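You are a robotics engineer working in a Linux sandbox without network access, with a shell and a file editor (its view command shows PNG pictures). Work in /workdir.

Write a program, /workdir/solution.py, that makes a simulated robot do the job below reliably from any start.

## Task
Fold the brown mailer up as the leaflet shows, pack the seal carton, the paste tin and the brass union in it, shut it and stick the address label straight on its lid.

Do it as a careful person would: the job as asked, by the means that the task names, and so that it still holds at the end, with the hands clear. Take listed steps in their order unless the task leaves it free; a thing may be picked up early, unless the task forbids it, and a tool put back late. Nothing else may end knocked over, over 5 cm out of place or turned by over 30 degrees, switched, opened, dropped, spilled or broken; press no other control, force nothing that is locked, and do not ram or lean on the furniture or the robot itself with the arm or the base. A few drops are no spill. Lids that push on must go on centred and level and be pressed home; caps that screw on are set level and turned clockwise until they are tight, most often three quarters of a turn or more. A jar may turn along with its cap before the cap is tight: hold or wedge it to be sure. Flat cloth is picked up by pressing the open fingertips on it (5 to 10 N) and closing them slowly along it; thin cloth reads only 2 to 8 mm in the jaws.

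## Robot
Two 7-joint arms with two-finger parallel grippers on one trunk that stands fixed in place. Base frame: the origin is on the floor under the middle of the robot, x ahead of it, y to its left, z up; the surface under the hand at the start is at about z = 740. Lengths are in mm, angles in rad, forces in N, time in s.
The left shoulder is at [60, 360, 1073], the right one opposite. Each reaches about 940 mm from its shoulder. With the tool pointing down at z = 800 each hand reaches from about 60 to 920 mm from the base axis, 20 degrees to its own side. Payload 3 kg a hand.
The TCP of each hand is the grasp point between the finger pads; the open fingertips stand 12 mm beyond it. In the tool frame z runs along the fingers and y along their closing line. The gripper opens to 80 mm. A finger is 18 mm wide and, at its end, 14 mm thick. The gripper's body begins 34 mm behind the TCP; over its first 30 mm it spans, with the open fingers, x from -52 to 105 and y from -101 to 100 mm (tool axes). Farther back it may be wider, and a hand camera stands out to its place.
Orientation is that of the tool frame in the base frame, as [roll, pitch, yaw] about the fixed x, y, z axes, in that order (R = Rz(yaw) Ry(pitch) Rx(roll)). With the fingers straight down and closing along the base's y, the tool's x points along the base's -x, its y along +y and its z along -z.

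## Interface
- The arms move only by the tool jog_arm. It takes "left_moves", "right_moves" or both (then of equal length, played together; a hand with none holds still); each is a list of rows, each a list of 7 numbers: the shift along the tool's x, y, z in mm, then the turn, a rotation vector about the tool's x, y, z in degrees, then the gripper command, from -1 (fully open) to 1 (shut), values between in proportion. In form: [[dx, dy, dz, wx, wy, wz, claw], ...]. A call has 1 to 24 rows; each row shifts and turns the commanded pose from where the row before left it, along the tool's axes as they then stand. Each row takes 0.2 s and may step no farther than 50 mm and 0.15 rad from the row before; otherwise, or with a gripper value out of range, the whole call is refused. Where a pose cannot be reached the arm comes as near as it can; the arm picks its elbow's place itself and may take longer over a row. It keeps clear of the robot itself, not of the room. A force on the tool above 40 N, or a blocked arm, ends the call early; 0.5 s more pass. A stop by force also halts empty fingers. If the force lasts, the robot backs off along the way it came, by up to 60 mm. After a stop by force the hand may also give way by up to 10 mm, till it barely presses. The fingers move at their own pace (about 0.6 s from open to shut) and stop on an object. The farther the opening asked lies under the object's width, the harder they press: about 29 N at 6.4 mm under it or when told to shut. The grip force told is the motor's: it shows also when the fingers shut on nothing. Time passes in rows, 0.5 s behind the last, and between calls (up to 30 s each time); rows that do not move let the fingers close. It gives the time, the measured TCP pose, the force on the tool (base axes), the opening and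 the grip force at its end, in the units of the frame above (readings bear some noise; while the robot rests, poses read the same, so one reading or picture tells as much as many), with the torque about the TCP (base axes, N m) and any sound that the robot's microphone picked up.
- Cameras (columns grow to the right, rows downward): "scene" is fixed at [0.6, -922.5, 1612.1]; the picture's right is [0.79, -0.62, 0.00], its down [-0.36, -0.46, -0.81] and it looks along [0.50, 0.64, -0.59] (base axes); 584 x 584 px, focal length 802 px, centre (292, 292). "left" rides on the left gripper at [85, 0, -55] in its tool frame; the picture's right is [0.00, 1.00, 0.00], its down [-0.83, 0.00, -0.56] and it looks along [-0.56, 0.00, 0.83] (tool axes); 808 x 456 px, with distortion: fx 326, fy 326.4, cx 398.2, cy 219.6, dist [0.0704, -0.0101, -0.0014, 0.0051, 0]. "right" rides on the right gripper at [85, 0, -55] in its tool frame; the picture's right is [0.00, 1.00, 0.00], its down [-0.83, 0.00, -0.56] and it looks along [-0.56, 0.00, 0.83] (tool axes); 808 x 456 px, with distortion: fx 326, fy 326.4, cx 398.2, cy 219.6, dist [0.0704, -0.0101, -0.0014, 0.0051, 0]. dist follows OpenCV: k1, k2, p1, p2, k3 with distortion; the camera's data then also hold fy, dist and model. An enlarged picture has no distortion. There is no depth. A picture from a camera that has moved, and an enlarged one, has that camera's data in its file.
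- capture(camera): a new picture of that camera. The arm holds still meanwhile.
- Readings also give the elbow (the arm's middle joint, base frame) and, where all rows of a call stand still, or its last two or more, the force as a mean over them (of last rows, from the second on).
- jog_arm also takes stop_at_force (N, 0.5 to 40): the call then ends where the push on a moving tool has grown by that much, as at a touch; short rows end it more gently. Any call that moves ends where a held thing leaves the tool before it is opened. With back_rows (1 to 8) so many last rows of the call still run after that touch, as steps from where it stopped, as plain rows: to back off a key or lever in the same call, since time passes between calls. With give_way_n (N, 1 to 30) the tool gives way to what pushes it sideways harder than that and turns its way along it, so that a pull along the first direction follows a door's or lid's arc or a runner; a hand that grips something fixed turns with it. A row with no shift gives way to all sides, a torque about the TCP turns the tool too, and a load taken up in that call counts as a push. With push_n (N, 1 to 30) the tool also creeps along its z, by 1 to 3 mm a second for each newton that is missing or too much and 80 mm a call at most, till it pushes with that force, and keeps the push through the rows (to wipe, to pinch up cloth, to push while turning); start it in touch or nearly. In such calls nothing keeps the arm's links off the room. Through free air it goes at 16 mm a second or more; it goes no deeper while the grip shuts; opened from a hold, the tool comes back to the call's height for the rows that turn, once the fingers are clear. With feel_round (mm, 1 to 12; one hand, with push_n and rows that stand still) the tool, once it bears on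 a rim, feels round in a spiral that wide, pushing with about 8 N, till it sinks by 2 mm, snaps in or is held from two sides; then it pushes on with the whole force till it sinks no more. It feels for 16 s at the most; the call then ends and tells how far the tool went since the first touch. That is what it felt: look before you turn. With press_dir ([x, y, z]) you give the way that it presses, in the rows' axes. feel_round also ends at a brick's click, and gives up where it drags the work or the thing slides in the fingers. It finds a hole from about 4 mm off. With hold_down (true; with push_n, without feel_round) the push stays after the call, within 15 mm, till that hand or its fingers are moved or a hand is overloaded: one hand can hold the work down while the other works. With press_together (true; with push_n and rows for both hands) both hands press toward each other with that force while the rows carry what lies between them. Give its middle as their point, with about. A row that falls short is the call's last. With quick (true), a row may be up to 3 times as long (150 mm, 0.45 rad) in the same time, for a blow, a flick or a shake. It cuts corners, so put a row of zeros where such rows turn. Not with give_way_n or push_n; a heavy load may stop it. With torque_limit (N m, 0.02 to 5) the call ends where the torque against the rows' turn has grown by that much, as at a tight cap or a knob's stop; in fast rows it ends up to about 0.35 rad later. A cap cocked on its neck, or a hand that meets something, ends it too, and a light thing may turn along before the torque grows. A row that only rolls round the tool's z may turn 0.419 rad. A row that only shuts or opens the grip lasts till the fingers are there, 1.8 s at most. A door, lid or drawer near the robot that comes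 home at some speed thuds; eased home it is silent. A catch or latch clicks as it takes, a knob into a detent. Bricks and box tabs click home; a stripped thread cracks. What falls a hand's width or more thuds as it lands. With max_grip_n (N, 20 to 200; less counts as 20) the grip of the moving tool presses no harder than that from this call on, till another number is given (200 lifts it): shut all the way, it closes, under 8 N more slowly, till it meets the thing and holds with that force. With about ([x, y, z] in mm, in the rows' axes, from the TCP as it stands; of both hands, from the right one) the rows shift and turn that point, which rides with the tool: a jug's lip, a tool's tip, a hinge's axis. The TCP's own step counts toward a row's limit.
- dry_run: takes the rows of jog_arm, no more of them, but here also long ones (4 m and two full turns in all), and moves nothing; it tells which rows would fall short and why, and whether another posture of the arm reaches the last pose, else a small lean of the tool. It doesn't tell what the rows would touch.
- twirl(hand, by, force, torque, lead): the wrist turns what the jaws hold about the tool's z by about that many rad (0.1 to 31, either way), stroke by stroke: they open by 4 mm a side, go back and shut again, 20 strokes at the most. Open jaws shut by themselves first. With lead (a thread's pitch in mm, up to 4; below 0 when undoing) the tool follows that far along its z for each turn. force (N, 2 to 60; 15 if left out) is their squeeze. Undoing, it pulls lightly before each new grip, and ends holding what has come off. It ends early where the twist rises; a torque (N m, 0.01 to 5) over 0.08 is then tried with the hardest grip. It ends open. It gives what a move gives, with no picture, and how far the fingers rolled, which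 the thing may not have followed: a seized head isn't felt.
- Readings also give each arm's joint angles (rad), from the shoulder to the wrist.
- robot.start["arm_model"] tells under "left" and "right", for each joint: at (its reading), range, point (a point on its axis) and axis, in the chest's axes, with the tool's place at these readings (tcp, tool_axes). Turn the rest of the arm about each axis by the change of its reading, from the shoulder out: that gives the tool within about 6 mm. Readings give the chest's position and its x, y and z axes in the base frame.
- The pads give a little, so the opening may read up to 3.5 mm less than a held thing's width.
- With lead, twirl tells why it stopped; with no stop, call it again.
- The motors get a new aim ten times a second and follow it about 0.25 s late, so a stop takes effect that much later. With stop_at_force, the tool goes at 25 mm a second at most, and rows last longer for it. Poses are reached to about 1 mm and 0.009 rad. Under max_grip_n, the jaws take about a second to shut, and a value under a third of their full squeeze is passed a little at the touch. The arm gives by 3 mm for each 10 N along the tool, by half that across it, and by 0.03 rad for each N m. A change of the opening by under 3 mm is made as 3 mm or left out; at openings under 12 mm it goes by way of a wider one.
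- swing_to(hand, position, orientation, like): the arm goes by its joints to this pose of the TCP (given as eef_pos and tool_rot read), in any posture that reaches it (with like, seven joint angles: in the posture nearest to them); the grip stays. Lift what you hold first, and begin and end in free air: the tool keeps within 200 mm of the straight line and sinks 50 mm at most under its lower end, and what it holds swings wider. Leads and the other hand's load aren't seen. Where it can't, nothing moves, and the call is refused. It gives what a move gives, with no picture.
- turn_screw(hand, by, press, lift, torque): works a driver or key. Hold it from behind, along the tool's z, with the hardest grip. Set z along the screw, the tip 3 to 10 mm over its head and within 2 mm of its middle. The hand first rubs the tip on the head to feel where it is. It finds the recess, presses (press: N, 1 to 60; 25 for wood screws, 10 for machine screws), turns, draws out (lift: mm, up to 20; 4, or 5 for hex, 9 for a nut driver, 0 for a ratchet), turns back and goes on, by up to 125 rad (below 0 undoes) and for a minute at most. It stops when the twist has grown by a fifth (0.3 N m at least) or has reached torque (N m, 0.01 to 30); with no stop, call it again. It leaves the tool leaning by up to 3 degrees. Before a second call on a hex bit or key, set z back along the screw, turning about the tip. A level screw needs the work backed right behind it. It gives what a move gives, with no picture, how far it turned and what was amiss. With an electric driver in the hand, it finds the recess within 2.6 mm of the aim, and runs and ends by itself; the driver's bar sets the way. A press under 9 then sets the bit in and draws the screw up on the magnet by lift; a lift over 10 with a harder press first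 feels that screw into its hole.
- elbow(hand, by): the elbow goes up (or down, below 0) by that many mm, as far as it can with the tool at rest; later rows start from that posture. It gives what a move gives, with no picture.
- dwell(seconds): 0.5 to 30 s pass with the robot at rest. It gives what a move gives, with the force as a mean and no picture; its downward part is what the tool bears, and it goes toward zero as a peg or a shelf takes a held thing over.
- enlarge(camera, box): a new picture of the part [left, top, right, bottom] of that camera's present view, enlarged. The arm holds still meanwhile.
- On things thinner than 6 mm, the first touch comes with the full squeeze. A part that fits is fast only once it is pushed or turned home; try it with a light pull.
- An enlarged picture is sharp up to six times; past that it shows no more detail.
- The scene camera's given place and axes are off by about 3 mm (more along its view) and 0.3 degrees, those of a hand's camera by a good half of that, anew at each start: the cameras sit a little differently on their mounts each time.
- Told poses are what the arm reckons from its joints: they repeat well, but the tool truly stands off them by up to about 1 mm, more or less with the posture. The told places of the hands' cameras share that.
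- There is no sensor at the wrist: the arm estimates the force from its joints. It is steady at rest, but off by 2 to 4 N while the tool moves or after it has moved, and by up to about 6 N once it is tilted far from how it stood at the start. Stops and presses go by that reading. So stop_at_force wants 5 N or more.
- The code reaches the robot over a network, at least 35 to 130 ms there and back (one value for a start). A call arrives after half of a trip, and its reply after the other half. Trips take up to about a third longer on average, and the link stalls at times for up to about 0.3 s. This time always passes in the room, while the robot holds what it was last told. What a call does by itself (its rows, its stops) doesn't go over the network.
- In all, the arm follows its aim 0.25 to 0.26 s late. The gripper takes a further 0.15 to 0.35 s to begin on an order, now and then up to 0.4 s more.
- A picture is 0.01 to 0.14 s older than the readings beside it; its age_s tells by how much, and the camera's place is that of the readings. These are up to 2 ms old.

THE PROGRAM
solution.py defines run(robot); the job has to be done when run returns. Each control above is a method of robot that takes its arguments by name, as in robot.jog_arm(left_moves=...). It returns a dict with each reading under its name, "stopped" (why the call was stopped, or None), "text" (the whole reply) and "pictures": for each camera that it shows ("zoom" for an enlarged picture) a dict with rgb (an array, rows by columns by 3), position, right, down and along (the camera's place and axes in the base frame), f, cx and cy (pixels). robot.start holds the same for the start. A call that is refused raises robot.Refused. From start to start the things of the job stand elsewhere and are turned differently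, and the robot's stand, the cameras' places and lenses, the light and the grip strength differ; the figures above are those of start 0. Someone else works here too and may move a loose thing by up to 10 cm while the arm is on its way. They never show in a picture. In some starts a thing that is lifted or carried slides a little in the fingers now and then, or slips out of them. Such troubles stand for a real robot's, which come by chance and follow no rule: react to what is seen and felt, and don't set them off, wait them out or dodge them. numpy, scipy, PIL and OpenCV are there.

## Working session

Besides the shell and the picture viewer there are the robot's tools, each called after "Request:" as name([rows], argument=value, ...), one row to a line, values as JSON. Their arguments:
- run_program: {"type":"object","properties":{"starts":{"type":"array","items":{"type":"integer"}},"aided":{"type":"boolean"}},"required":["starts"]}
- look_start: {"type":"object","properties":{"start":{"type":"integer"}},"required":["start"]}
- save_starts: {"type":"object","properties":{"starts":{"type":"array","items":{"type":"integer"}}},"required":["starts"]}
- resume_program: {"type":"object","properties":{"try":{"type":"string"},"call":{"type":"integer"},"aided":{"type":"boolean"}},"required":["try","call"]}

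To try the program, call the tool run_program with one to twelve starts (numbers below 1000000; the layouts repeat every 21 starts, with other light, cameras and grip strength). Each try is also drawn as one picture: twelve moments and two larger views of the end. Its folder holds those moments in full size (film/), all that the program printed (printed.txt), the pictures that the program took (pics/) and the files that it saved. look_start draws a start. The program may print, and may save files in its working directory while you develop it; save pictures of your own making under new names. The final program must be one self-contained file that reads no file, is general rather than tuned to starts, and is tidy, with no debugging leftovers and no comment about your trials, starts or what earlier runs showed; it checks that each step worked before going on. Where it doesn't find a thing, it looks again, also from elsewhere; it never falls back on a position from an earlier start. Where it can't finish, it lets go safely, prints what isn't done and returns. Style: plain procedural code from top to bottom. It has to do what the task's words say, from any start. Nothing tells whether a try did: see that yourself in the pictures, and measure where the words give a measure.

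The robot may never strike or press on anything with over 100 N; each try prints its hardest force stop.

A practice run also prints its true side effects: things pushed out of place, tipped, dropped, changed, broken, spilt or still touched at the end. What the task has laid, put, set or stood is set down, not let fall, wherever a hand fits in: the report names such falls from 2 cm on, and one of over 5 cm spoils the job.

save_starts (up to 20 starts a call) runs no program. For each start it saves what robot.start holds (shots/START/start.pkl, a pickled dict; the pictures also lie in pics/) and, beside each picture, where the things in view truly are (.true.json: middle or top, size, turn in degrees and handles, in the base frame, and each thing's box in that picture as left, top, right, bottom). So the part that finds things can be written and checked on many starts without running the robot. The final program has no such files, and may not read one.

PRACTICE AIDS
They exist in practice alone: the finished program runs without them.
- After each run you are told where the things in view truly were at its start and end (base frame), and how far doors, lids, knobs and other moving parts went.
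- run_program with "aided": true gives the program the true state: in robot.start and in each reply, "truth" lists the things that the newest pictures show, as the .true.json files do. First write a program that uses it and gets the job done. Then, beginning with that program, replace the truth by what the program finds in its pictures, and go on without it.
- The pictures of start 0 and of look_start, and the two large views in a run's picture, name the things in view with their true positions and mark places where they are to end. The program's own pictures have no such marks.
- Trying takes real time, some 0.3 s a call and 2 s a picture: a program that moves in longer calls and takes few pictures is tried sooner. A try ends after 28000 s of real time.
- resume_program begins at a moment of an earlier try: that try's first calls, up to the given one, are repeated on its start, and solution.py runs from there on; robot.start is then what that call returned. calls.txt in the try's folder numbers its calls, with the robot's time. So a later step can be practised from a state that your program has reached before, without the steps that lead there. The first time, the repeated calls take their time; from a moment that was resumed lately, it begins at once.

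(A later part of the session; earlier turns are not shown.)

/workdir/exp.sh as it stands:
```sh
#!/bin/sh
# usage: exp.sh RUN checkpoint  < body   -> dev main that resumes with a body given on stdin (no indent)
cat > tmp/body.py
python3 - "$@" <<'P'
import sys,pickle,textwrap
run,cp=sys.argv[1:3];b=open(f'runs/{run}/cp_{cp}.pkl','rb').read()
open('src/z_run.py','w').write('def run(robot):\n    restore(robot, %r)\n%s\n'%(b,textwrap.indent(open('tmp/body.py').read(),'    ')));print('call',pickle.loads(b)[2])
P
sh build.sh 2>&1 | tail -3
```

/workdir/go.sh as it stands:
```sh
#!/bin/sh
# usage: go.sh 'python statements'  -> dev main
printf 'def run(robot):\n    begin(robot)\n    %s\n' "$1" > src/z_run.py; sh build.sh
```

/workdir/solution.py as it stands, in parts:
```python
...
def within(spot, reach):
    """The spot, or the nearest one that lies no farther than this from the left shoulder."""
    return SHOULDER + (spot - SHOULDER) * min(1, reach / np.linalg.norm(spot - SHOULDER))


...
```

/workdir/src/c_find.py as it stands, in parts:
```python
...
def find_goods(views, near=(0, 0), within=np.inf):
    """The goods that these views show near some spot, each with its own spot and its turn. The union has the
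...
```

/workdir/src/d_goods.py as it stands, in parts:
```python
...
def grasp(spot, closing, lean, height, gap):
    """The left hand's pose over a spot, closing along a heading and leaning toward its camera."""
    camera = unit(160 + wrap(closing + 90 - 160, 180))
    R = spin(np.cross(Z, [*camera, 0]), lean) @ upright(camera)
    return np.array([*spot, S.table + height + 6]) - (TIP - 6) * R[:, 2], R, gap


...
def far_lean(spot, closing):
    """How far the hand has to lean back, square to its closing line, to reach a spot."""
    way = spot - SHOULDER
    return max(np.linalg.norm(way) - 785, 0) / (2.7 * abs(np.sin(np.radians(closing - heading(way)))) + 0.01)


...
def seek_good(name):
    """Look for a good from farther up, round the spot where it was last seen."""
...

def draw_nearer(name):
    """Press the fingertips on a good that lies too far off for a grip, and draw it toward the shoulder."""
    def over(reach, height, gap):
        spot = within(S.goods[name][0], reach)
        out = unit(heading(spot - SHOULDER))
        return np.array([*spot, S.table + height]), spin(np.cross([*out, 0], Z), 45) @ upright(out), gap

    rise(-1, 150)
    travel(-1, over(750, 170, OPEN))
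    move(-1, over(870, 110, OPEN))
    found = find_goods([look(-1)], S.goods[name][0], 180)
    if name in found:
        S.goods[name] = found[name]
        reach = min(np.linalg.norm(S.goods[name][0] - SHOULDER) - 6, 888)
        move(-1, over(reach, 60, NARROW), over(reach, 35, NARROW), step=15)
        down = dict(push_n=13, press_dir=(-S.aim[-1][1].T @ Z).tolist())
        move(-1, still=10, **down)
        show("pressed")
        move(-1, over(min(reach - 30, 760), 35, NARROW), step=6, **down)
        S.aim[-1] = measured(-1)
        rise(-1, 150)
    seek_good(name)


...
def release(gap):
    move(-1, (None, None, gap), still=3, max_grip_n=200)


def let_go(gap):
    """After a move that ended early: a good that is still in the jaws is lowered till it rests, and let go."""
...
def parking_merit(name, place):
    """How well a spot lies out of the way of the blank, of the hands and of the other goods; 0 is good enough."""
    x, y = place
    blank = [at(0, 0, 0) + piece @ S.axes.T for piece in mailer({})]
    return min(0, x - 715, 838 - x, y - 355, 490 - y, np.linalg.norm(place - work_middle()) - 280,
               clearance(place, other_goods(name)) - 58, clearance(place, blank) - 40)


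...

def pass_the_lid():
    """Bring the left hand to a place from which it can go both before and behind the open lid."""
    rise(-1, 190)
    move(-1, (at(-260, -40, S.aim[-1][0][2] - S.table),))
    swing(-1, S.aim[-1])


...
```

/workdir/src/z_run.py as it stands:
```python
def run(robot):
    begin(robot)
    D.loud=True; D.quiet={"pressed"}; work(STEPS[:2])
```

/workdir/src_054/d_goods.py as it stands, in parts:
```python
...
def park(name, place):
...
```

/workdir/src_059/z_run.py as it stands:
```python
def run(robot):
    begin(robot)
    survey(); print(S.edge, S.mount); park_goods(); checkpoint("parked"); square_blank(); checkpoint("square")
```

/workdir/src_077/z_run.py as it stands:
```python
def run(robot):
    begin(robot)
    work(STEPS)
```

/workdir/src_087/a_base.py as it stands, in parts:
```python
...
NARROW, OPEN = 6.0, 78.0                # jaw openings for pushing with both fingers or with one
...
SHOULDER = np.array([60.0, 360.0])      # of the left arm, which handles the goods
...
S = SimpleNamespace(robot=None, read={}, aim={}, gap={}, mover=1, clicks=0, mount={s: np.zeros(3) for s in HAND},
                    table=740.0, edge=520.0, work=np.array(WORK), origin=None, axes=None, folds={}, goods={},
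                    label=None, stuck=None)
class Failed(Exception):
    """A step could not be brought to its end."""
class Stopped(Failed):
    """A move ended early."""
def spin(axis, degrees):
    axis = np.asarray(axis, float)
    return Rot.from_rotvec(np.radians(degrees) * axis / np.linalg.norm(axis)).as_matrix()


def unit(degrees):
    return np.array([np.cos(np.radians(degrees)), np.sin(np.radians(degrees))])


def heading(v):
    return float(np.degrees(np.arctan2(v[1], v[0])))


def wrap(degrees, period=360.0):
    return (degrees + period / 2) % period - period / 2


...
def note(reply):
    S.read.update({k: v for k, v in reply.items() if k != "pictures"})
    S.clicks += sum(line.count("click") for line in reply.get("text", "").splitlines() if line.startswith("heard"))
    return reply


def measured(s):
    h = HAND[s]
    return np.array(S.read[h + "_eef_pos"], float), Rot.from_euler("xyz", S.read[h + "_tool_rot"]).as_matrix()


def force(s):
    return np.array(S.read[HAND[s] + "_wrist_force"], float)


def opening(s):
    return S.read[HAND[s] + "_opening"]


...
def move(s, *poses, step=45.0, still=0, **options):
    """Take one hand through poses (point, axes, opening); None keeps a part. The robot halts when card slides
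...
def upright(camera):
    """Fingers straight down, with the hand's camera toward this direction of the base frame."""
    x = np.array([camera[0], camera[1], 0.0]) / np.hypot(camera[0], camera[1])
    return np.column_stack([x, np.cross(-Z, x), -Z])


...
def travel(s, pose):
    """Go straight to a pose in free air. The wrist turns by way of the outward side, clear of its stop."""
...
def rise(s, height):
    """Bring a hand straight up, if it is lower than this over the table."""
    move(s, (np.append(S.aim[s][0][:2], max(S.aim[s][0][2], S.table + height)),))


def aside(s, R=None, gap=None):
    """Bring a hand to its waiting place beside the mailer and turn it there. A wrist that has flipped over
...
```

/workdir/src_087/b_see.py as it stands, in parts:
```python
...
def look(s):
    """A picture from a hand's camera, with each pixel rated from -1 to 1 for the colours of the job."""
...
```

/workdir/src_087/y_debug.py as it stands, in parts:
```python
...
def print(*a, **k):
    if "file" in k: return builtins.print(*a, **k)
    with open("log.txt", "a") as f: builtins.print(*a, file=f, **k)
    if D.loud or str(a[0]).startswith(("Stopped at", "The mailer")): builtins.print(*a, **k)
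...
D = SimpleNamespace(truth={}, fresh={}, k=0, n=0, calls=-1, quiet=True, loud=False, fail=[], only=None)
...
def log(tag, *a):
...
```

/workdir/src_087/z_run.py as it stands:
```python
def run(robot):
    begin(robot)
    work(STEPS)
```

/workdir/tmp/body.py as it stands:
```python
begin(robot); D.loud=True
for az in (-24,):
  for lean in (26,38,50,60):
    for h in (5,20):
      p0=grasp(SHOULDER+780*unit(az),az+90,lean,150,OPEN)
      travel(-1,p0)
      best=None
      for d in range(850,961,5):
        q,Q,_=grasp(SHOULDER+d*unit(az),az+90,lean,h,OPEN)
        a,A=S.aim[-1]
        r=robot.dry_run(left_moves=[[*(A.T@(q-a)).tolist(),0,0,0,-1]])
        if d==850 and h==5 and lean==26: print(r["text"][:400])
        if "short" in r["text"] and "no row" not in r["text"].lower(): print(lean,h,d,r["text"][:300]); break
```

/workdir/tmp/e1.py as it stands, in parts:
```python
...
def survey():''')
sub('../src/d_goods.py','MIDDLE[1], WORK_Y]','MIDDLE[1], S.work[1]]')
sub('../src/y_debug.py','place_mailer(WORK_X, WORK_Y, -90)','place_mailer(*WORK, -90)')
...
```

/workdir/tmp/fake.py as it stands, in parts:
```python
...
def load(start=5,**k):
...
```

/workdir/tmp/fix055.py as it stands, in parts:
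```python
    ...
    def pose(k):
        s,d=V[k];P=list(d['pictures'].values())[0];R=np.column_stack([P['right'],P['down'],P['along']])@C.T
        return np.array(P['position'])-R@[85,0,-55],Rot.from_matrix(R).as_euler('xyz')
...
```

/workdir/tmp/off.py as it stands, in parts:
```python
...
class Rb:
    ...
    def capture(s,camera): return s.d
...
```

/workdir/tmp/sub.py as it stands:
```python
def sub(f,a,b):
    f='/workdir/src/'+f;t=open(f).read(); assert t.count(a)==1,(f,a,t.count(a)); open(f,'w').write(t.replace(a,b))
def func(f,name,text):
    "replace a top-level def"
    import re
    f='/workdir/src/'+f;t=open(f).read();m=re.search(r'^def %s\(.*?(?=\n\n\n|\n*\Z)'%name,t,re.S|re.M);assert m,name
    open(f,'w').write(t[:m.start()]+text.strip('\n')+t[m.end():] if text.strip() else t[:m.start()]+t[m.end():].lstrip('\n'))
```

Request:
run_program(starts=[30,37,39,38], aided=true)

```text
start 30: the program ran to its end; ended at 170 s after 119 calls; force stops 0; side effects: none; picture: runs/092_start30/film.png
truly, at the start (base frame, mm): brown mailer middle [595.0, 60.0, 741.0], turned 150.0 degrees; seal carton middle [759.0, 226.0, 748.0], turned 19.0 degrees; brown mailer inside top [593.0, 57.0, 743.0], turned 150.0 degrees; paste tin middle [865.0, 26.0, 748.0], turned 10.0 degrees; brass union middle [829.0, 189.0, 748.0], turned -86.0 degrees; address label middle [689.0, -318.0, 815.0], turned -56.0 degrees; label feeder middle [727.0, -292.0, 777.0], turned -56.0 degrees; brown mailer left lid wing middle [604.0, -133.0, 741.0], turned to 0.0 degrees (shut 90.0, open 0.0); brown mailer tuck flap middle [477.0, -149.0, 741.0], turned to -0.0 degrees (shut 90.0, open 0.0); brown mailer right front ear middle [537.0, 187.0, 741.0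], turned to -0.0 degrees (shut 90.0, open 0.0); brown mailer left back ear middle [654.0, -66.0, 741.0], turned to 0.0 degrees (shut 90.0, open 0.0); brown mailer front wall middle [636.0, 132.0, 741.0], turned to 0.0 degrees (shut 90.0, open 0.0); brown mailer lid middle [515.0, -82.0, 741.0], turned to -0.0 degrees (shut 90.0, open 0.0); brown mailer right outer wall middle [489.0, 120.0, 741.0], turned to 0.0 degrees (shut 90.0, open 0.0); brown mailer right wall top middle [461.0, 136.0, 741.0], turned to -0.0 degrees (shut 90.0, open 0.0); brown mailer left inner wall middle [758.0, -32.0, 742.0], turned to 0.0 degrees (shut 90.0, open 0.0)
truly, at the end (base frame, mm): brown mailer middle [586.0, 63.0, 742.0], turned 153.0 degrees; seal carton middle [725.0, 364.0, 748.0], turned 19.0 degrees; paste tin middle [830.0, 364.0, 749.0], turned 105.0 degrees; brass union middle [727.0, 485.0, 748.0], turned -87.0 degrees; address label middle [689.0, -318.0, 815.0], turned -56.0 degrees; brown mailer left lid wing middle [604.0, -130.0, 742.0], turned to 0.0 degrees (shut 90.0, open 0.0); label feeder middle [727.0, -292.0, 777.0], turned -56.0 degrees; brown mailer tuck flap middle [477.0, -152.0, 741.0], turned to 0.0 degrees (shut 90.0, open 0.0); brown mailer lid middle [512.0, -83.0, 742.0], turned to 0.0 degrees (shut 90.0, open 0.0); brown mailer left back ear middle [651.0, -61.0, 742.0], turned to 0.0 degrees (shut 90.0, open 0.0); brown mailer back wall middle [549.0, -11.0, 742.0], turned to -0.0 degrees (shut 90.0, open 0.0); brown mailer left wall top middle [724.0, -7.0, 742.0], turned to -0.0 degrees (shut 90.0, open 0.0); brown mailer left outer wall middle [696.0, 7.0, 742.0], turned to -0.0 degrees (shut 90.0, open 0.0); brown mailer right lid wing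 middle [420.0, -37.0, 741.0], turned to 0.0 degrees (shut 90.0, open 0.0); brown mailer left inner wall middle [753.0, -22.0, 742.0], turned to 0.1 degrees (shut 90.0, open 0.0); brown mailer left front ear middle [724.0, 84.0, 742.0], turned to 0.0 degrees (shut 90.0, open 0.0)
truly, parts that move: brown mailer left lid wing turns from 90 (shut) to 0 (open) degrees: 0 at the start, 0 to 0 on the way, 0 at the end; brown mailer tuck flap turns from 90 (shut) to 0 (open) degrees: -0 at the start, -0 to -0 on the way, 0 at the end; brown mailer right front ear turns from 90 (shut) to 0 (open) degrees: -0 at the start, -0 to -0 on the way, -0 at the end; brown mailer left back ear turns from 90 (shut) to 0 (open) degrees: 0 at the start, 0 to 0 on the way, 0 at the end; brown mailer front wall turns from 90 (shut) to 0 (open) degrees: 0 at the start, 0 to 0 on the way, 0 at the end; brown mailer lid turns from 90 (shut) to 0 (open) degrees: -0 at the start, -0 to -0 on the way, 0 at the end; brown mailer right outer wall turns from 90 (shut) to 0 (open) degrees: 0 at the start, 0 to 0 on the way, -0 at the end; brown mailer right wall top turns from 90 (shut) to 0 (open) degrees: -0 at the start, -0 to -0 on the way, -0 at the end
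  brass union t=16 [867.  21.  11.] err [  37.6 -168.3  -83.3] 0.82
  brass union t=23 [830. 189.  89.] err [ 0.7 -0.  -5.3] 0.35
  blank t=23 [596.  60. 151.] err [ 1.  -0.3  0.6] 0.98
  label t=23 [ 689. -318.   34.] err [-0.1 -0.1  0. ] 0.66
== survey: call 29 t=32 v8
  grip t=44 seal carton 40 38.9
  grip t=61 brass union 46 45.5
pressed        t=84  | d [1. 0. 1.] 150.0 0 L [ 0. -1. 14.] R [-0.  1.  1.] o 6 80
pressed        t=116  | d [1. 0. 1.] 150.0 0 L [ 1. -1. 13.] R [0. 1. 1.] o 6 80
  !! left t=142 stopped in row 5 (left hand): the force on the tool changed by as much as was asked; the c err [-1.8  2.  -2.1] [] [ 0.3  1.2  0.1  1.  -0.1  1.   0.1]
  grip t=162 paste tin 49 47.9
== park_goods: call 119 t=170 v19
The mailer is folded, packed, shut and labelled.

start 37: the program ran to its end; ended at 155 s after 116 calls; force stops 0; side effects: none; picture: runs/092_start37/film.png
truly, at the start (base frame, mm): brown mailer middle [594.0, -58.0, 741.0], turned 79.0 degrees; seal carton middle [735.0, 274.0, 748.0], turned -177.0 degrees; brown mailer inside top [590.0, -57.0, 743.0], turned 79.0 degrees; paste tin middle [915.0, 228.0, 748.0], turned -104.0 degrees; brass union middle [623.0, 350.0, 748.0], turned 54.0 degrees; address label middle [636.0, -330.0, 815.0], turned -114.0 degrees; brown mailer left outer wall middle [571.0, -179.0, 741.0], turned to -0.0 degrees (shut 90.0, open 0.0); brown mailer left back ear middle [493.0, -154.0, 741.0], turned to 0.0 degrees (shut 90.0, open 0.0); brown mailer left wall top middle [565.0, -210.0, 741.0], turned to 0.0 degrees (shut 90.0, open 0.0); brown mailer left inner wall middle [559.0, -242.0, 741.0], turned to 0.0 degrees (shut 90.0, open 0.0); brown mailer right lid wing middle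 [452.0, 74.0, 741.0], turned to 0.0 degrees (shut 90.0, open 0.0); brown mailer right back ear middle [536.0, 68.0, 741.0], turned to 0.0 degrees (shut 90.0, open 0.0); brown mailer right inner wall middle [629.0, 125.0, 741.0], turned to 0.0 degrees (shut 90.0, open 0.0); brown mailer left front ear middle [653.0, -185.0, 741.0], turned to -0.0 degrees (shut 90.0, open 0.0); brown mailer left lid wing middle [414.0, -129.0, 741.0], turned to 0.0 degrees (shut 90.0, open 0.0); brown mailer back wall middle [513.0, -43.0, 741.0], turned to -0.0 degrees (shut 90.0, open 0.0)
truly, at the end (base frame, mm): brown mailer middle [594.0, -58.0, 741.0], turned 79.0 degrees; seal carton middle [724.0, 484.0, 748.0], turned -176.0 degrees; paste tin middle [829.0, 365.0, 749.0], turned -95.0 degrees; brass union middle [725.0, 364.0, 748.0], turned 55.0 degrees; address label middle [636.0, -330.0, 815.0], turned -114.0 degrees; label feeder middle [678.0, -349.0, 777.0], turned -114.0 degrees; brown mailer left inner wall middle [559.0, -242.0, 741.0], turned to 0.0 degrees (shut 90.0, open 0.0); brown mailer left wall top middle [565.0, -210.0, 741.0], turned to 0.0 degrees (shut 90.0, open 0.0); brown mailer left outer wall middle [571.0, -179.0, 741.0], turned to -0.0 degrees (shut 90.0, open 0.0); brown mailer left front ear middle [653.0, -185.0, 741.0], turned to -0.0 degrees (shut 90.0, open 0.0); brown mailer left back ear middle [493.0, -154.0, 741.0], turned to 0.0 degrees (shut 90.0, open 0.0); brown mailer front wall middle [675.0, -74.0, 741.0], turned to 0.0 degrees (shut 90.0, open 0.0); brown mailer right inner wall middle [629.0, 125.0, 741.0], turned to 0.0 degrees (shut 90.0, open 0.0); brown mailer back wall middle [513.0, -43.0, 741.0], turned to -0.0 degrees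 (shut 90.0, open 0.0); brown mailer right wall top middle [623.0, 94.0, 741.0], turned to 0.0 degrees (shut 90.0, open 0.0); brown mailer right front ear middle [695.0, 38.0, 741.0], turned to -0.0 degrees (shut 90.0, open 0.0)
truly, parts that move: brown mailer left outer wall turns from 90 (shut) to 0 (open) degrees: -0 at the start, -0 to -0 on the way, -0 at the end; brown mailer left back ear turns from 90 (shut) to 0 (open) degrees: 0 at the start, 0 to 0 on the way, 0 at the end; brown mailer left wall top turns from 90 (shut) to 0 (open) degrees: 0 at the start, 0 to 0 on the way, 0 at the end; brown mailer left inner wall turns from 90 (shut) to 0 (open) degrees: 0 at the start, 0 to 0 on the way, 0 at the end; brown mailer right lid wing turns from 90 (shut) to 0 (open) degrees: 0 at the start, 0 to 0 on the way, 0 at the end; brown mailer right back ear turns from 90 (shut) to 0 (open) degrees: 0 at the start, 0 to 0 on the way, 0 at the end; brown mailer right inner wall turns from 90 (shut) to 0 (open) degrees: 0 at the start, 0 to 0 on the way, 0 at the end; brown mailer left front ear turns from 90 (shut) to 0 (open) degrees: -0 at the start, -0 to -0 on the way, -0 at the end
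  blank t=14 [594. -59.  79.] err [-0.2 -0.7  0.2] 0.97
  blank t=22 [593. -59.  79.] err [-1.  -0.7  0.2] 0.97
  label t=22 [ 636. -330.  -23.] err [-0.2 -0.5  0.7] 0.36
== survey: call 29 t=30 v8
  grip t=41 brass union 46 45.9
  grip t=57 seal carton 40 0.0
  grip t=71 seal carton 40 38.7
pressed        t=92  | d [ 1. -1.  1.] 79.0 0 L [-0.  3. 13.] R [-0. -0.  0.] o 6 80
pressed        t=120  | d [ 1. -1.  1.] 79.0 0 L [-1.  1. 14.] R [ 1. -0.  1.] o 7 80
  grip t=147 paste tin 49 47.8
== park_goods: call 116 t=155 v18
The mailer is folded, packed, shut and labelled.

start 39: the program ran to its end; ended at 149 s after 101 calls; force stops 0; side effects: none; picture: runs/092_start39/film.png
truly, at the start (base frame, mm): brown mailer middle [580.0, -98.0, 741.0], turned -85.0 degrees; seal carton middle [827.0, 259.0, 748.0], turned 171.0 degrees; brown mailer inside top [584.0, -97.0, 743.0], turned -85.0 degrees; paste tin middle [876.0, 86.0, 748.0], turned -126.0 degrees; brass union middle [797.0, 135.0, 748.0], turned -3.0 degrees; address label middle [776.0, -385.0, 815.0], turned -104.0 degrees; brown mailer right front ear middle [510.0, -218.0, 741.0], turned to -0.0 degrees (shut 90.0, open 0.0); brown mailer left inner wall middle [562.0, 88.0, 741.0], turned to 0.0 degrees (shut 90.0, open 0.0); brown mailer right wall top middle [594.0, -252.0, 741.0], turned to 0.0 degrees (shut 90.0, open 0.0); brown mailer right outer wall middle [591.0, -220.0, 741.0], turned to -0.0 degrees (shut 90.0, open 0.0); brown mailer right inner wall middle [597.0, -283.0, 741.0], turned to 0.0 degrees (shut 90.0, open 0.0); brown mailer left wall top middle [565.0, 57.0, 741.0], turned to 0.0 degrees (shut 90.0, open 0.0); brown mailer front wall middle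 [498.0, -105.0, 741.0], turned to 0.0 degrees (shut 90.0, open 0.0); brown mailer left outer wall middle [568.0, 24.0, 741.0], turned to -0.0 degrees (shut 90.0, open 0.0); brown mailer left back ear middle [650.0, 23.0, 741.0], turned to 0.0 degrees (shut 90.0, open 0.0); brown mailer right back ear middle [671.0, -203.0, 741.0], turned to 0.0 degrees (shut 90.0, open 0.0)
truly, at the end (base frame, mm): brown mailer middle [580.0, -98.0, 741.0], turned -85.0 degrees; brown mailer inside top [584.0, -97.0, 743.0], turned -85.0 degrees; paste tin middle [828.0, 367.0, 749.0], turned -159.0 degrees; brass union middle [725.0, 366.0, 748.0], turned -2.0 degrees; address label middle [776.0, -385.0, 815.0], turned -104.0 degrees; brown mailer right inner wall middle [597.0, -283.0, 741.0], turned to 0.0 degrees (shut 90.0, open 0.0); brown mailer right wall top middle [594.0, -252.0, 741.0], turned to 0.0 degrees (shut 90.0, open 0.0); brown mailer right outer wall middle [591.0, -220.0, 741.0], turned to -0.0 degrees (shut 90.0, open 0.0); brown mailer right front ear middle [510.0, -218.0, 741.0], turned to -0.0 degrees (shut 90.0, open 0.0); brown mailer right back ear middle [671.0, -203.0, 741.0], turned to 0.0 degrees (shut 90.0, open 0.0); label feeder middle [820.0, -396.0, 777.0], turned -104.0 degrees; brown mailer right lid wing middle [753.0, -185.0, 741.0], turned to 0.0 degrees (shut 90.0, open 0.0); brown mailer front wall middle [498.0, -105.0, 741.0], turned to 0.0 degrees (shut 90.0, open 0.0); brown mailer back wall middle [662.0, -90.0, 741.0], turned to -0.0 degrees (shut 90.0, open 0.0); brown mailer left lid wing middle [734.0, 20.0, 741.0], turned to 0.0 degrees (shut 90.0, open 0.0); brown mailer lid middle [743.0, -82.0, 741.0], turned to -0.0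 degrees (shut 90.0, open 0.0)
truly, parts that move: brown mailer right front ear turns from 90 (shut) to 0 (open) degrees: -0 at the start, -0 to -0 on the way, -0 at the end; brown mailer left inner wall turns from 90 (shut) to 0 (open) degrees: 0 at the start, 0 to 0 on the way, 0 at the end; brown mailer right wall top turns from 90 (shut) to 0 (open) degrees: 0 at the start, 0 to 0 on the way, 0 at the end; brown mailer right outer wall turns from 90 (shut) to 0 (open) degrees: -0 at the start, -0 to -0 on the way, -0 at the end; brown mailer right inner wall turns from 90 (shut) to 0 (open) degrees: 0 at the start, 0 to 0 on the way, 0 at the end; brown mailer left wall top turns from 90 (shut) to 0 (open) degrees: 0 at the start, 0 to 0 on the way, 0 at the end; brown mailer front wall turns from 90 (shut) to 0 (open) degrees: 0 at the start, 0 to 0 on the way, 0 at the end; brown mailer left outer wall turns from 90 (shut) to 0 (open) degrees: -0 at the start, -0 to -0 on the way, -0 at the end
  brass union t=15 [878.  94. 167.] err [ 81.  -41.   -9.9] 0.82
  blank t=22 [580. -99. 275.] err [ 0.2 -1.1  0.4] 0.97
  label t=22 [ 776. -386.  -15.] err [ 0.1 -0.8 -0.9] 0.44
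== survey: call 29 t=32 v8
  grip t=44 brass union 20 18.5
  grip t=61 seal carton 40 38.5
pressed        t=85  | d [-1. -0.  1.] -85.0 0 L [-1. -4. 13.] R [ 1. -1.  1.] o 6 80
pressed        t=116  | d [-1. -0.  1.] -85.0 0 L [-0. -3. 12.] R [-0. -1. -1.] o 7 80
  grip t=140 paste tin 49 47.8
== park_goods: call 101 t=149 v15
The mailer is folded, packed, shut and labelled.

start 38: the program ran to its end; ended at 78 s after 65 calls; force stops 0; side effects: none; picture: runs/092_start38/film.png
truly, at the start (base frame, mm): brown mailer middle [591.0, 129.0, 741.0], turned -108.0 degrees; seal carton middle [753.0, 340.0, 748.0], turned 112.0 degrees; brown mailer inside top [595.0, 128.0, 743.0], turned -108.0 degrees; paste tin middle [834.0, 309.0, 748.0], turned -58.0 degrees; brass union middle [673.0, 473.0, 748.0], turned 173.0 degrees; address label middle [809.0, -101.0, 815.0], turned -84.0 degrees; brown mailer right lid wing middle [715.0, -20.0, 741.0], turned to 0.0 degrees (shut 90.0, open 0.0); brown mailer right back ear middle [633.0, -4.0, 741.0], turned to 0.0 degrees (shut 90.0, open 0.0); brown mailer left front ear middle [549.0, 262.0, 741.0], turned to -0.0 degrees (shut 90.0, open 0.0); label feeder middle [855.0, -96.0, 777.0], turned -84.0 degrees; brown mailer left inner wall middle [648.0, 307.0, 741.0], turned to 0.0 degrees (shut 90.0, open 0.0); brown mailer left wall top middle [638.0, 276.0, 741.0], turned to 0.0 degrees (shut 90.0, open 0.0); brown mailer right inner wall middle [533.0, -48.0, 741.0], turned to 0.0 degrees (shut 90.0, open 0.0); brown mailer right wall top middle [543.0, -18.0, 741.0], turned to 0.0 degrees (shut 90.0, open 0.0); brown mailer left outer wall middle [629.0, 246.0, 741.0], turned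 to -0.0 degrees (shut 90.0, open 0.0); brown mailer right outer wall middle [553.0, 13.0, 741.0], turned to -0.0 degrees (shut 90.0, open 0.0)
truly, at the end (base frame, mm): brown mailer middle [591.0, 129.0, 741.0], turned -108.0 degrees; seal carton middle [830.0, 485.0, 748.0], turned 112.0 degrees; brown mailer inside top [595.0, 128.0, 743.0], turned -108.0 degrees; paste tin middle [829.0, 365.0, 749.0], turned -58.0 degrees; brass union middle [724.0, 485.0, 748.0], turned 173.0 degrees; address label middle [809.0, -101.0, 815.0], turned -84.0 degrees; brown mailer right inner wall middle [533.0, -48.0, 741.0], turned to 0.0 degrees (shut 90.0, open 0.0); brown mailer right wall top middle [543.0, -18.0, 741.0], turned to 0.0 degrees (shut 90.0, open 0.0); brown mailer left inner wall middle [648.0, 307.0, 741.0], turned to 0.0 degrees (shut 90.0, open 0.0); brown mailer right back ear middle [633.0, -4.0, 741.0], turned to 0.0 degrees (shut 90.0, open 0.0); brown mailer left lid wing middle [779.0, 177.0, 741.0], turned to 0.0 degrees (shut 90.0, open 0.0); brown mailer left back ear middle [703.0, 212.0, 741.0], turned to 0.0 degrees (shut 90.0, open 0.0); brown mailer right outer wall middle [553.0, 13.0, 741.0], turned to -0.0 degrees (shut 90.0, open 0.0); brown mailer left wall top middle [638.0, 276.0, 741.0], turned to 0.0 degrees (shut 90.0, open 0.0); brown mailer right lid wing middle [715.0, -20.0, 741.0], turned to 0.0 degrees (shut 90.0, open 0.0); brown mailer left outer wall middle [629.0, 246.0, 741.0], turned to -0.0 degrees (shut 90.0, open 0.0)
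truly, parts that move: brown mailer right lid wing turns from 90 (shut) to 0 (open) degrees: 0 at the start, 0 to 0 on the way, 0 at the end; brown mailer right back ear turns from 90 (shut) to 0 (open) degrees: 0 at the start, 0 to 0 on the way, 0 at the end; brown mailer left front ear turns from 90 (shut) to 0 (open) degrees: -0 at the start, -0 to -0 on the way, -0 at the end; brown mailer left inner wall turns from 90 (shut) to 0 (open) degrees: 0 at the start, 0 to 0 on the way, 0 at the end; brown mailer left wall top turns from 90 (shut) to 0 (open) degrees: 0 at the start, 0 to 0 on the way, 0 at the end; brown mailer right inner wall turns from 90 (shut) to 0 (open) degrees: 0 at the start, 0 to 0 on the way, 0 at the end; brown mailer right wall top turns from 90 (shut) to 0 (open) degrees: 0 at the start, 0 to 0 on the way, 0 at the end; brown mailer left outer wall turns from 90 (shut) to 0 (open) degrees: -0 at the start, -0 to -0 on the way, -0 at the end
  blank t=15 [592. 129. 252.] err [ 1.  -0.1  0. ] 0.96
  blank t=24 [591. 129. 252.] err [ 0.3 -0.3  0.1] 0.97
  label t=24 [ 810. -101.    6.] err [0.5 0.3 0.2] 0.19
== survey: call 29 t=33 v8
  grip t=44 brass union 20 18.5
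  grip t=57 seal carton 60 58.4
  grip t=72 paste tin 49 47.9
== park_goods: call 65 t=78 v11
The mailer is folded, packed, shut and labelled.
```

```bash
cd /workdir; python3 - <<'E'
import pickle,glob,numpy as np
for r in ('092_start30','092_start37','092_start39'):
    print(r)
    for f in sorted(glob.glob(f'runs/{r}/v*.pkl'))[8:]:
        s,d=pickle.load(open(f,'rb'));print('  ',f[-8:],'%.0f'%d['time'],np.round(d['left_eef_pos']),d['all']['paste tin']['centre'],d['all']['paste tin']['tilt'],d['all']['seal carton']['centre'])
E
awk '$1>72 && $1<125' runs/092_start37/joints.txt | cut -c1-130
```

```text
092_start30
   v009.pkl 37 [761. 228. 822.] [865.0, 26.0, 748.0] 0 [759.0, 226.0, 748.0]
   v010.pkl 54 [830. 189. 822.] [865.0, 26.0, 748.0] 0 [725.0, 364.0, 748.0]
   v011.pkl 79 [865.  29. 850.] [865.0, 26.0, 748.0] 0 [725.0, 364.0, 748.0]
   v012.pkl 100 [ 740.   64. 1030.] [881.0, 26.0, 749.0] 0 [725.0, 364.0, 748.0]
   v013.pkl 111 [864.  36. 838.] [881.0, 26.0, 749.0] 0 [725.0, 364.0, 748.0]
   v014.pkl 132 [ 742.   70. 1032.] [772.0, 68.0, 749.0] 0 [725.0, 364.0, 748.0]
   v015.pkl 135 [ 672.  121. 1033.] [772.0, 68.0, 749.0] 0 [725.0, 364.0, 748.0]
   v016.pkl 139 [772.  71. 813.] [772.0, 68.0, 749.0] 0 [725.0, 364.0, 748.0]
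   v017.pkl 148 [ 729.   70. 1039.] [772.0, 68.0, 749.0] 0 [725.0, 364.0, 748.0]
   v018.pkl 153 [ 639.  130. 1039.] [772.0, 68.0, 749.0] 0 [725.0, 364.0, 748.0]
   v019.pkl 156 [775.  69. 822.] [772.0, 68.0, 749.0] 0 [725.0, 364.0, 748.0]
092_start37
   v009.pkl 35 [622. 350. 822.] [915.0, 228.0, 748.0] 0 [735.0, 274.0, 748.0]
   v010.pkl 50 [735. 275. 822.] [915.0, 228.0, 748.0] 0 [735.0, 274.0, 748.0]
   v011.pkl 62 [ 696.  274. 1039.] [915.0, 228.0, 748.0] 0 [664.0, 268.0, 748.0]
   v012.pkl 65 [664. 268. 822.] [915.0, 228.0, 748.0] 0 [664.0, 268.0, 748.0]
   v013.pkl 88 [917. 228. 849.] [915.0, 228.0, 748.0] 0 [724.0, 484.0, 748.0]
   v014.pkl 106 [ 791.  240. 1030.] [917.0, 229.0, 749.0] 0 [724.0, 484.0, 748.0]
   v015.pkl 116 [913. 230. 837.] [917.0, 229.0, 749.0] 0 [724.0, 484.0, 748.0]
   v016.pkl 136 [ 792.  242. 1033.] [818.0, 242.0, 749.0] 0 [724.0, 484.0, 748.0]
   v017.pkl 138 [ 721.  299. 1033.] [818.0, 242.0, 749.0] 0 [724.0, 484.0, 748.0]
   v018.pkl 141 [818. 244. 815.] [818.0, 242.0, 749.0] 0 [724.0, 484.0, 748.0]
092_start39
   v009.pkl 38 [798. 134. 822.] [876.0, 86.0, 748.0] 0 [827.0, 259.0, 748.0]
   v010.pkl 54 [827. 258. 823.] [876.0, 86.0, 748.0] 0 [827.0, 259.0, 748.0]
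   v011.pkl 80 [877.  85. 850.] [876.0, 86.0, 748.0] 0 [724.0, 486.0, 748.0]
   v012.pkl 101 [ 757.  112. 1032.] [885.0, 86.0, 749.0] 0 [724.0, 486.0, 748.0]
   v013.pkl 111 [883.  87. 840.] [885.0, 86.0, 749.0] 0 [724.0, 486.0, 748.0]
   v014.pkl 131 [ 757.  114. 1033.] [788.0, 118.0, 749.0] 0 [724.0, 486.0, 748.0]
   v015.pkl 134 [786. 118. 815.] [788.0, 118.0, 749.0] 0 [724.0, 486.0, 748.0]
74.2 [-0.09, 0.8, -0.1, 1.66, 0.12, 0.69, -0.19] [0.07, 0.28, -0.04, 2.28, 0.02, 0.58, 0.0] [-0.2 -1.3  1.5] [-0.5  1.4  0.4]
75.3 [-0.1, 0.85, -0.1, 1.64, 0.12, 0.66, -0.19] [0.07, 0.28, -0.04, 2.28, 0.02, 0.58, 0.0] [-0.7 -1.4  1.3] [-0.5  1.4  0.5]
76.9 [-0.1, 0.85, -0.1, 1.64, 0.12, 0.66, -0.19] [0.07, 0.28, -0.04, 2.28, 0.02, 0.58, 0.0] [-0.4 -1.3  1.2] [-0.5  1.5  0.5]
77.8 [-0.09, 0.73, -0.11, 1.68, 0.1, 0.74, -0.18] [0.07, 0.28, -0.04, 2.28, 0.02, 0.58, 0.0] [-1.  -0.6  0.3] [1.1 2.2 0. ]
78.8 [-0.08, 0.6, -0.12, 1.69, 0.09, 0.86, -0.18] [0.07, 0.28, -0.04, 2.28, 0.02, 0.58, 0.0] [-1.5 -1.3  0.7] [0.5 2.6 0.2]
84.1 [-0.14, 0.65, 0.18, 1.85, -0.74, -0.0, -2.11] [0.07, 0.28, -0.04, 2.28, 0.02, 0.58, 0.0] [ 0.1 -0.2  1.3] [ 0.7  2.1 -0.9]
85.5 [0.12, 0.69, -0.12, 1.76, -0.99, -0.17, -2.19] [0.07, 0.28, -0.04, 2.28, 0.02, 0.58, 0.0] [0.  0.4 1. ] [ 0.9  1.1 -1.1]
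86.8 [-0.07, 1.17, 0.27, 1.12, -0.81, 0.13, -2.6] [0.07, 0.28, -0.04, 2.28, 0.02, 0.58, 0.0] [ 0.2 -2.2  0.3] [0.6 0.  0.1]
87.5 [-0.07, 1.17, 0.27, 1.12, -0.81, 0.13, -2.59] [0.07, 0.28, -0.04, 2.28, 0.02, 0.58, 0.0] [ 0.5 -2.2  0.7] [ 0.6 -0.1  0.2]
89.4 [-0.03, 1.34, 0.2, 0.99, -0.82, 0.06, -2.56] [0.07, 0.28, -0.04, 2.28, 0.02, 0.58, 0.0] [ 0.  -1.5  1.2] [ 0.3 -0.2  0.2]
92.0 [-0.02, 1.35, 0.2, 0.97, -0.82, 0.06, -2.55] [0.07, 0.28, -0.04, 2.28, 0.02, 0.58, 0.0] [-2.9  0.5 12.8] [ 0.4 -0.1  0.2]
96.1 [0.38, 1.16, -0.46, 1.51, -0.7, -0.42, -2.15] [0.07, 0.28, -0.04, 2.28, 0.02, 0.58, 0.0] [11.5 -3.3 10.8] [-0.1 -0.4 -0.2]
97.5 [0.18, 0.79, -0.18, 1.67, -1.01, -0.2, -2.13] [0.07, 0.28, -0.04, 2.28, 0.02, 0.58, 0.01] [ 0.4 -1.3  1.2] [ 0.6  0.2 -1.3]
98.6 [-0.2, 0.59, 0.3, 1.76, -0.93, 0.06, -2.4] [0.07, 0.28, -0.04, 2.28, 0.02, 0.58, 0.0] [-0.1 -2.2  1. ] [ 0.   0.8 -0.1]
104.0 [0.07, 0.61, 0.13, 1.33, -0.08, 1.11, -0.26] [0.07, 0.28, -0.04, 2.28, 0.02, 0.58, 0.0] [ 0.6 -1.5  1.1] [-0.8  0.6  1. ]
105.3 [0.13, 0.69, 0.05, 1.15, -0.04, 1.32, 0.18] [0.07, 0.28, -0.04, 2.29, 0.02, 0.58, 0.0] [-1.3 -0.5  2.1] [0.1 0.8 0.7]
106.1 [0.13, 0.69, 0.05, 1.16, -0.04, 1.32, 0.18] [0.07, 0.28, -0.04, 2.28, 0.02, 0.58, 0.0] [-1.4 -1.   2.6] [0.2 0.8 0.7]
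107.1 [0.13, 0.69, 0.05, 1.16, -0.04, 1.32, 0.18] [0.07, 0.28, -0.04, 2.28, 0.02, 0.58, 0.0] [-1.4 -0.8  2.5] [0.2 0.7 0.8]
112.5 [-0.15, 0.65, 0.26, 1.8, -0.82, 0.09, -2.02] [0.07, 0.28, -0.04, 2.28, 0.02, 0.58, 0.0] [ 0.8 -0.1  0. ] [ 0.2  1.7 -0.7]
113.8 [0.08, 0.71, -0.08, 1.73, -1.16, -0.13, -2.05] [0.07, 0.28, -0.04, 2.28, 0.02, 0.58, 0.0] [-1.1 -0.3  1.3] [ 0.7  1.3 -0.3]
115.0 [-0.12, 1.19, 0.35, 1.11, -0.94, 0.17, -2.53] [0.07, 0.28, -0.04, 2.28, 0.02, 0.58, 0.01] [ 0.5 -0.2  0.7] [0.6 0.7 1. ]
115.7 [-0.12, 1.2, 0.34, 1.1, -0.94, 0.17, -2.52] [0.07, 0.28, -0.04, 2.29, 0.02, 0.58, 0.0] [1.  0.1 0.6] [0.9 1.3 0.8]
117.6 [-0.07, 1.34, 0.27, 0.99, -0.96, 0.1, -2.48] [0.07, 0.28, -0.04, 2.28, 0.02, 0.58, 0.0] [-2.9 -1.  13.6] [0.8 1.1 1.3]
120.2 [-0.07, 1.34, 0.27, 0.99, -0.96, 0.1, -2.48] [0.07, 0.28, -0.04, 2.28, 0.02, 0.58, 0.0] [-1.  -0.4 13.9] [0.7 1.1 1.2]
124.3 [0.42, 1.11, -0.53, 1.53, -0.91, -0.41, -1.92] [0.07, 0.28, -0.04, 2.28, 0.02, 0.58, 0.0] [ 4.5 -1.5 12. ] [1.3 1.3 1.1]
```

```bash
cd /workdir; ./exp.sh 092_start37 survey <<'E'
D.loud=True
name="paste tin"
def st(tag):
    note(robot.capture(camera="left")); print(tag,"%.0f"%S.read["time"],"aim",S.aim[-1][0],"meas",measured(-1)[0],"F",force(-1),"tin",D.truth[name]["centre"],D.truth[name]["tilt"])
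def over(reach, height, gap):
    spot = within(S.goods[name][0], reach)
    out = unit(heading(spot - SHOULDER))
    return np.array([*spot, S.table + height]), spin(np.cross([*out, 0], Z), 45) @ upright(out), gap
rise(-1, 150)
travel(-1, over(750, 170, OPEN))
move(-1, over(870, 110, OPEN))
S.goods[name]=find_goods([look(-1)], S.goods[name][0], 180)[name]
reach = min(np.linalg.norm(S.goods[name][0] - SHOULDER) - 6, 888)
move(-1, over(reach, 60, NARROW), over(reach, 35, NARROW), step=15); st("above")
down = dict(push_n=13, press_dir=(-S.aim[-1][1].T @ Z).tolist())
move(-1, still=10, **down); st("pressed"); print(D.last["text"][-600:] if 0 else "")
for k in range(1,6):
    move(-1, over(reach-12*k, 35, NARROW), step=6, **down); st("pull")
rise(-1,150); st("up")
E
```

```text
call 29
```

Request:
resume_program(try="092_start37", call=29, aided=true)

```text
start 37: the program ran to its end; ended at 51 s after 22 calls; force stops 0; side effects: none; picture: runs/093_start37/film.png
truly, at the start (base frame, mm): brown mailer middle [594.0, -58.0, 741.0], turned 79.0 degrees; seal carton middle [735.0, 274.0, 748.0], turned -177.0 degrees; brown mailer inside top [590.0, -57.0, 743.0], turned 79.0 degrees; paste tin middle [915.0, 228.0, 748.0], turned -104.0 degrees; brass union middle [623.0, 350.0, 748.0], turned 54.0 degrees; address label middle [636.0, -330.0, 815.0], turned -114.0 degrees; brown mailer left outer wall middle [571.0, -179.0, 741.0], turned to -0.0 degrees (shut 90.0, open 0.0); brown mailer left back ear middle [493.0, -154.0, 741.0], turned to 0.0 degrees (shut 90.0, open 0.0); brown mailer left wall top middle [565.0, -210.0, 741.0], turned to 0.0 degrees (shut 90.0, open 0.0); brown mailer left inner wall middle [559.0, -242.0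, 741.0], turned to 0.0 degrees (shut 90.0, open 0.0); brown mailer right lid wing middle [452.0, 74.0, 741.0], turned to 0.0 degrees (shut 90.0, open 0.0); brown mailer right back ear middle [536.0, 68.0, 741.0], turned to 0.0 degrees (shut 90.0, open 0.0); brown mailer right inner wall middle [629.0, 125.0, 741.0], turned to 0.0 degrees (shut 90.0, open 0.0); brown mailer left front ear middle [653.0, -185.0, 741.0], turned to -0.0 degrees (shut 90.0, open 0.0); brown mailer left lid wing middle [414.0, -129.0, 741.0], turned to 0.0 degrees (shut 90.0, open 0.0); brown mailer back wall middle [513.0, -43.0, 741.0], turned to -0.0 degrees (shut 90.0, open 0.0)
truly, at the end (base frame, mm): brown mailer middle [594.0, -58.0, 741.0], turned 79.0 degrees; seal carton middle [735.0, 274.0, 748.0], turned -177.0 degrees; brown mailer inside top [590.0, -57.0, 743.0], turned 79.0 degrees; paste tin middle [919.0, 226.0, 749.0], turned -105.0 degrees; brass union middle [623.0, 350.0, 748.0], turned 54.0 degrees; address label middle [636.0, -330.0, 815.0], turned -114.0 degrees; brown mailer right inner wall middle [629.0, 125.0, 741.0], turned to 0.0 degrees (shut 90.0, open 0.0); brown mailer right front ear middle [695.0, 38.0, 741.0], turned to -0.0 degrees (shut 90.0, open 0.0); brown mailer right wall top middle [623.0, 94.0, 741.0], turned to 0.0 degrees (shut 90.0, open 0.0); brown mailer left front ear middle [653.0, -185.0, 741.0], turned to -0.0 degrees (shut 90.0, open 0.0); leaflet middle [1112.0, 77.0, 873.0], turned -92.0 degrees; label feeder middle [678.0, -349.0, 777.0], turned -114.0 degrees; brown mailer left outer wall middle [571.0, -179.0, 741.0], turned to -0.0 degrees (shut 90.0, open 0.0); brown mailer left wall top middle [565.0, -210.0, 741.0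], turned to 0.0 degrees (shut 90.0, open 0.0); brown mailer right outer wall middle [617.0, 62.0, 741.0], turned to -0.0 degrees (shut 90.0, open 0.0); brown mailer left inner wall middle [559.0, -242.0, 741.0], turned to 0.0 degrees (shut 90.0, open 0.0)
truly, parts that move: brown mailer left outer wall turns from 90 (shut) to 0 (open) degrees: -0 at the start, -0 to -0 on the way, -0 at the end; brown mailer left back ear turns from 90 (shut) to 0 (open) degrees: 0 at the start, 0 to 0 on the way, 0 at the end; brown mailer left wall top turns from 90 (shut) to 0 (open) degrees: 0 at the start, 0 to 0 on the way, 0 at the end; brown mailer left inner wall turns from 90 (shut) to 0 (open) degrees: 0 at the start, 0 to 0 on the way, 0 at the end; brown mailer right lid wing turns from 90 (shut) to 0 (open) degrees: 0 at the start, 0 to 0 on the way, 0 at the end; brown mailer right back ear turns from 90 (shut) to 0 (open) degrees: 0 at the start, 0 to 0 on the way, 0 at the end; brown mailer right inner wall turns from 90 (shut) to 0 (open) degrees: 0 at the start, 0 to 0 on the way, 0 at the end; brown mailer left front ear turns from 90 (shut) to 0 (open) degrees: -0 at the start, -0 to -0 on the way, -0 at the end
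above 42 aim [910.7 228.3 775. ] meas [910.6 229.2 775.7] F [-0.3  0.2  1.4] tin [915.0, 228.0, 748.0] 0
pressed 44 aim [910.7 228.3 775. ] meas [912.1 228.7 771.8] F [-1.5  1.  13.9] tin [918.0, 226.0, 748.0] 0

pull 45 aim [898.9 230.1 775. ] meas [900.8 230.  771.9] F [ 0.9 -1.1 13.1] tin [918.0, 226.0, 748.0] 0
pull 46 aim [887.  231.9 775. ] meas [886.8 232.1 764.9] F [-1.6 -1.6  4.2] tin [919.0, 226.0, 748.0] 0
pull 47 aim [875.2 233.8 775. ] meas [875.4 233.7 757.4] F [-0.1 -1.  -0.5] tin [919.0, 226.0, 749.0] 0
pull 48 aim [863.3 235.6 775. ] meas [867.7 234.8 755. ] F [ 9.6 -2.   9.3] tin [919.0, 226.0, 749.0] 0
pull 50 aim [851.4 237.4 775. ] meas [856.5 236.6 754.9] F [12.  -2.  10.9] tin [919.0, 226.0, 749.0] 0
up 51 aim [851.4 237.4 890. ] meas [851.9 237.5 859.7] F [-1.4 -1.6  1.4] tin [919.0, 226.0, 749.0] 0
```

```bash
cd /workdir; cat > tmp/e2.py <<'E'
from sub import *
func('d_goods.py','draw_nearer','')
func('d_goods.py','pick','''def out_of_reach(name, grip):
    return far_lean(S.goods[name][0], grip(name)[0]) > 19


def take(pose, least, most):
    """Come down to a pose round a good, grip it gently and lift it a little."""
    travel(-1, (pose[0] + 25 * Z, *pose[1:]))
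    move(-1, pose, step=5, stop_at_force=10)
    move(-1, (None, None, 0), still=7, max_grip_n=20)
    log("grip", least, opening(-1), most)
    if not least < opening(-1) < most:
        raise Stopped("the jaws missed a good")
    move(-1, (pose[0] + 24 * Z,), step=12)


def pick(name, grip, lean=0.0):
    """Look at a good from close by and take it off the table. Gives the width that is held and the hand's lean."""
    for _ in range(4):
        if out_of_reach(name, grip):
            break
        spot, (closing, width) = S.goods[name][0], grip(name)
        leaning = max(lean, far_lean(spot, closing))
        travel(-1, grasp(spot, closing, leaning, 70, OPEN))
        found = find_goods([look(-1)], spot, 180)
        if name not in found:
            seek_good(name)
            continue
        S.goods[name] = found[name]
        if np.linalg.norm(found[name][0] - spot) < 10 and abs(wrap(grip(name)[0] - closing, 180)) < 20:
            take(grasp(found[name][0], grip(name)[0], leaning, 5, width + 16), width - 5, width + 4)
            return width, leaning
    raise Stopped("the %s did not stay where it was seen" % name)


def pick_from_afar(name):
    """Take a good at arm's length, however it is turned. The hand leans far back for it, with its camera on top."""
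    def over(reach, height):
        out = unit(heading(S.goods[name][0] - SHOULDER))
        spot = within(S.goods[name][0] - 4 * out, reach)
        return np.array([*spot, S.table + height]), spin(np.cross([*out, 0], Z), 38) @ upright(out), OPEN

    rise(-1, 150)
    travel(-1, over(750, 170))
    move(-1, over(860, 100))
    found = find_goods([look(-1)], S.goods[name][0], 180)
    if name not in found:
        raise Stopped("the %s did not stay where it was seen" % name)
    S.goods[name] = found[name]
    take(over(882, 20), 12, 75)
''')
func('d_goods.py','park_goods','''def park(name):
    """Carry a good to a free spot where the folding will not disturb it."""
    if out_of_reach(name, easiest_grip):
        pick_from_afar(name)
    else:
        pick(name, easiest_grip)
    spot, yaw = S.goods[name]
    places = [np.array([x, y], float) for x in range(725, 831, 15) for y in range(365, 486, 15)]
    place = max(places, key=lambda place: parking_merit(name, place) + abs(place - [780, 425]).sum() / 200)
    move(-1, (S.aim[-1][0] + [*(place - spot), 0],), step=30)
    move(-1, (S.aim[-1][0] - 23 * Z,), step=8)
    S.goods[name] = place, yaw
    release(min(opening(-1) + 17, OPEN))
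    rise(-1, 80)


def park_goods():
    """Park the goods, the nearer ones first, so that the hand has room to lean over their places."""
    aside(1)
    for _ in range(12):
        names = [name for name, (spot, _) in S.goods.items() if parking_merit(name, spot) < -8]
        if not names:
            return
        name = min(names, key=lambda name: np.linalg.norm(S.goods[name][0] - SHOULDER))
        try:
            park(name)
        except Stopped:
            let_go(OPEN)
            S.goods[name] = S.aim[-1][0][:2], S.goods[name][1]
            seek_good(name)
    raise Failed("the goods could not be cleared from the blank's way")
''')
sub('d_goods.py','''    pass_the_lid()
    _, width, lean = pick(name, packing_grip, lean)
''','''    pass_the_lid()
    if out_of_reach(name, packing_grip):
        park(name)
    width, lean = pick(name, packing_grip, lean)
''')
E
cd tmp; python3 e2.py; cd ..; ./go.sh 'D.loud=True; work(STEPS[:2])'; sed -n 1,60p src/d_goods.py | tail -36
```

```text
def far_lean(spot, closing):
    """How far the hand has to lean back, square to its closing line, to reach a spot."""
    way = spot - SHOULDER
    return max(np.linalg.norm(way) - 785, 0) / (2.7 * abs(np.sin(np.radians(closing - heading(way)))) + 0.01)


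def within(spot, reach):
    """The spot, or the nearest one that lies no farther than this from the left shoulder."""
    return SHOULDER + (spot - SHOULDER) * min(1, reach / np.linalg.norm(spot - SHOULDER))


def easiest_grip(name):
    """The closing heading and the width across which a good is taken with room for both fingers."""
    (spot, yaw), (long, short) = S.goods[name], SIZE[name]
    across = heading(spot - SHOULDER) + 90

    def merit(grip):
        closing, width = grip
        room = min(clearance(spot + k * (width / 2 + 15) * unit(closing), other_goods(name)) for k in (1, -1))
        return min(room, 22) - 0.03 * abs(wrap(closing - across, 180)) - 0.3 * min(far_lean(spot, closing), 40)

    grips = [(across + a, long) for a in range(0, 180, 15)] if long == short else [(yaw, long), (yaw + 90, short)]
    return max(grips, key=merit)


def seek_good(name):
    """Look for a good from farther up, round the spot where it was last seen."""
    spot = S.goods[name][0]
    for shift in ((-40, 0), (-130, 60), (-100, -70), (30, 40)):
        x, y = within(within(spot, 800) + shift, 740)
        found = find_goods([look_ahead(-1, max(x, 440), y)], spot, 230)
        if name in found:
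            S.goods[name] = found[name]
            return
    raise Failed("the %s was lost from sight" % name)
```

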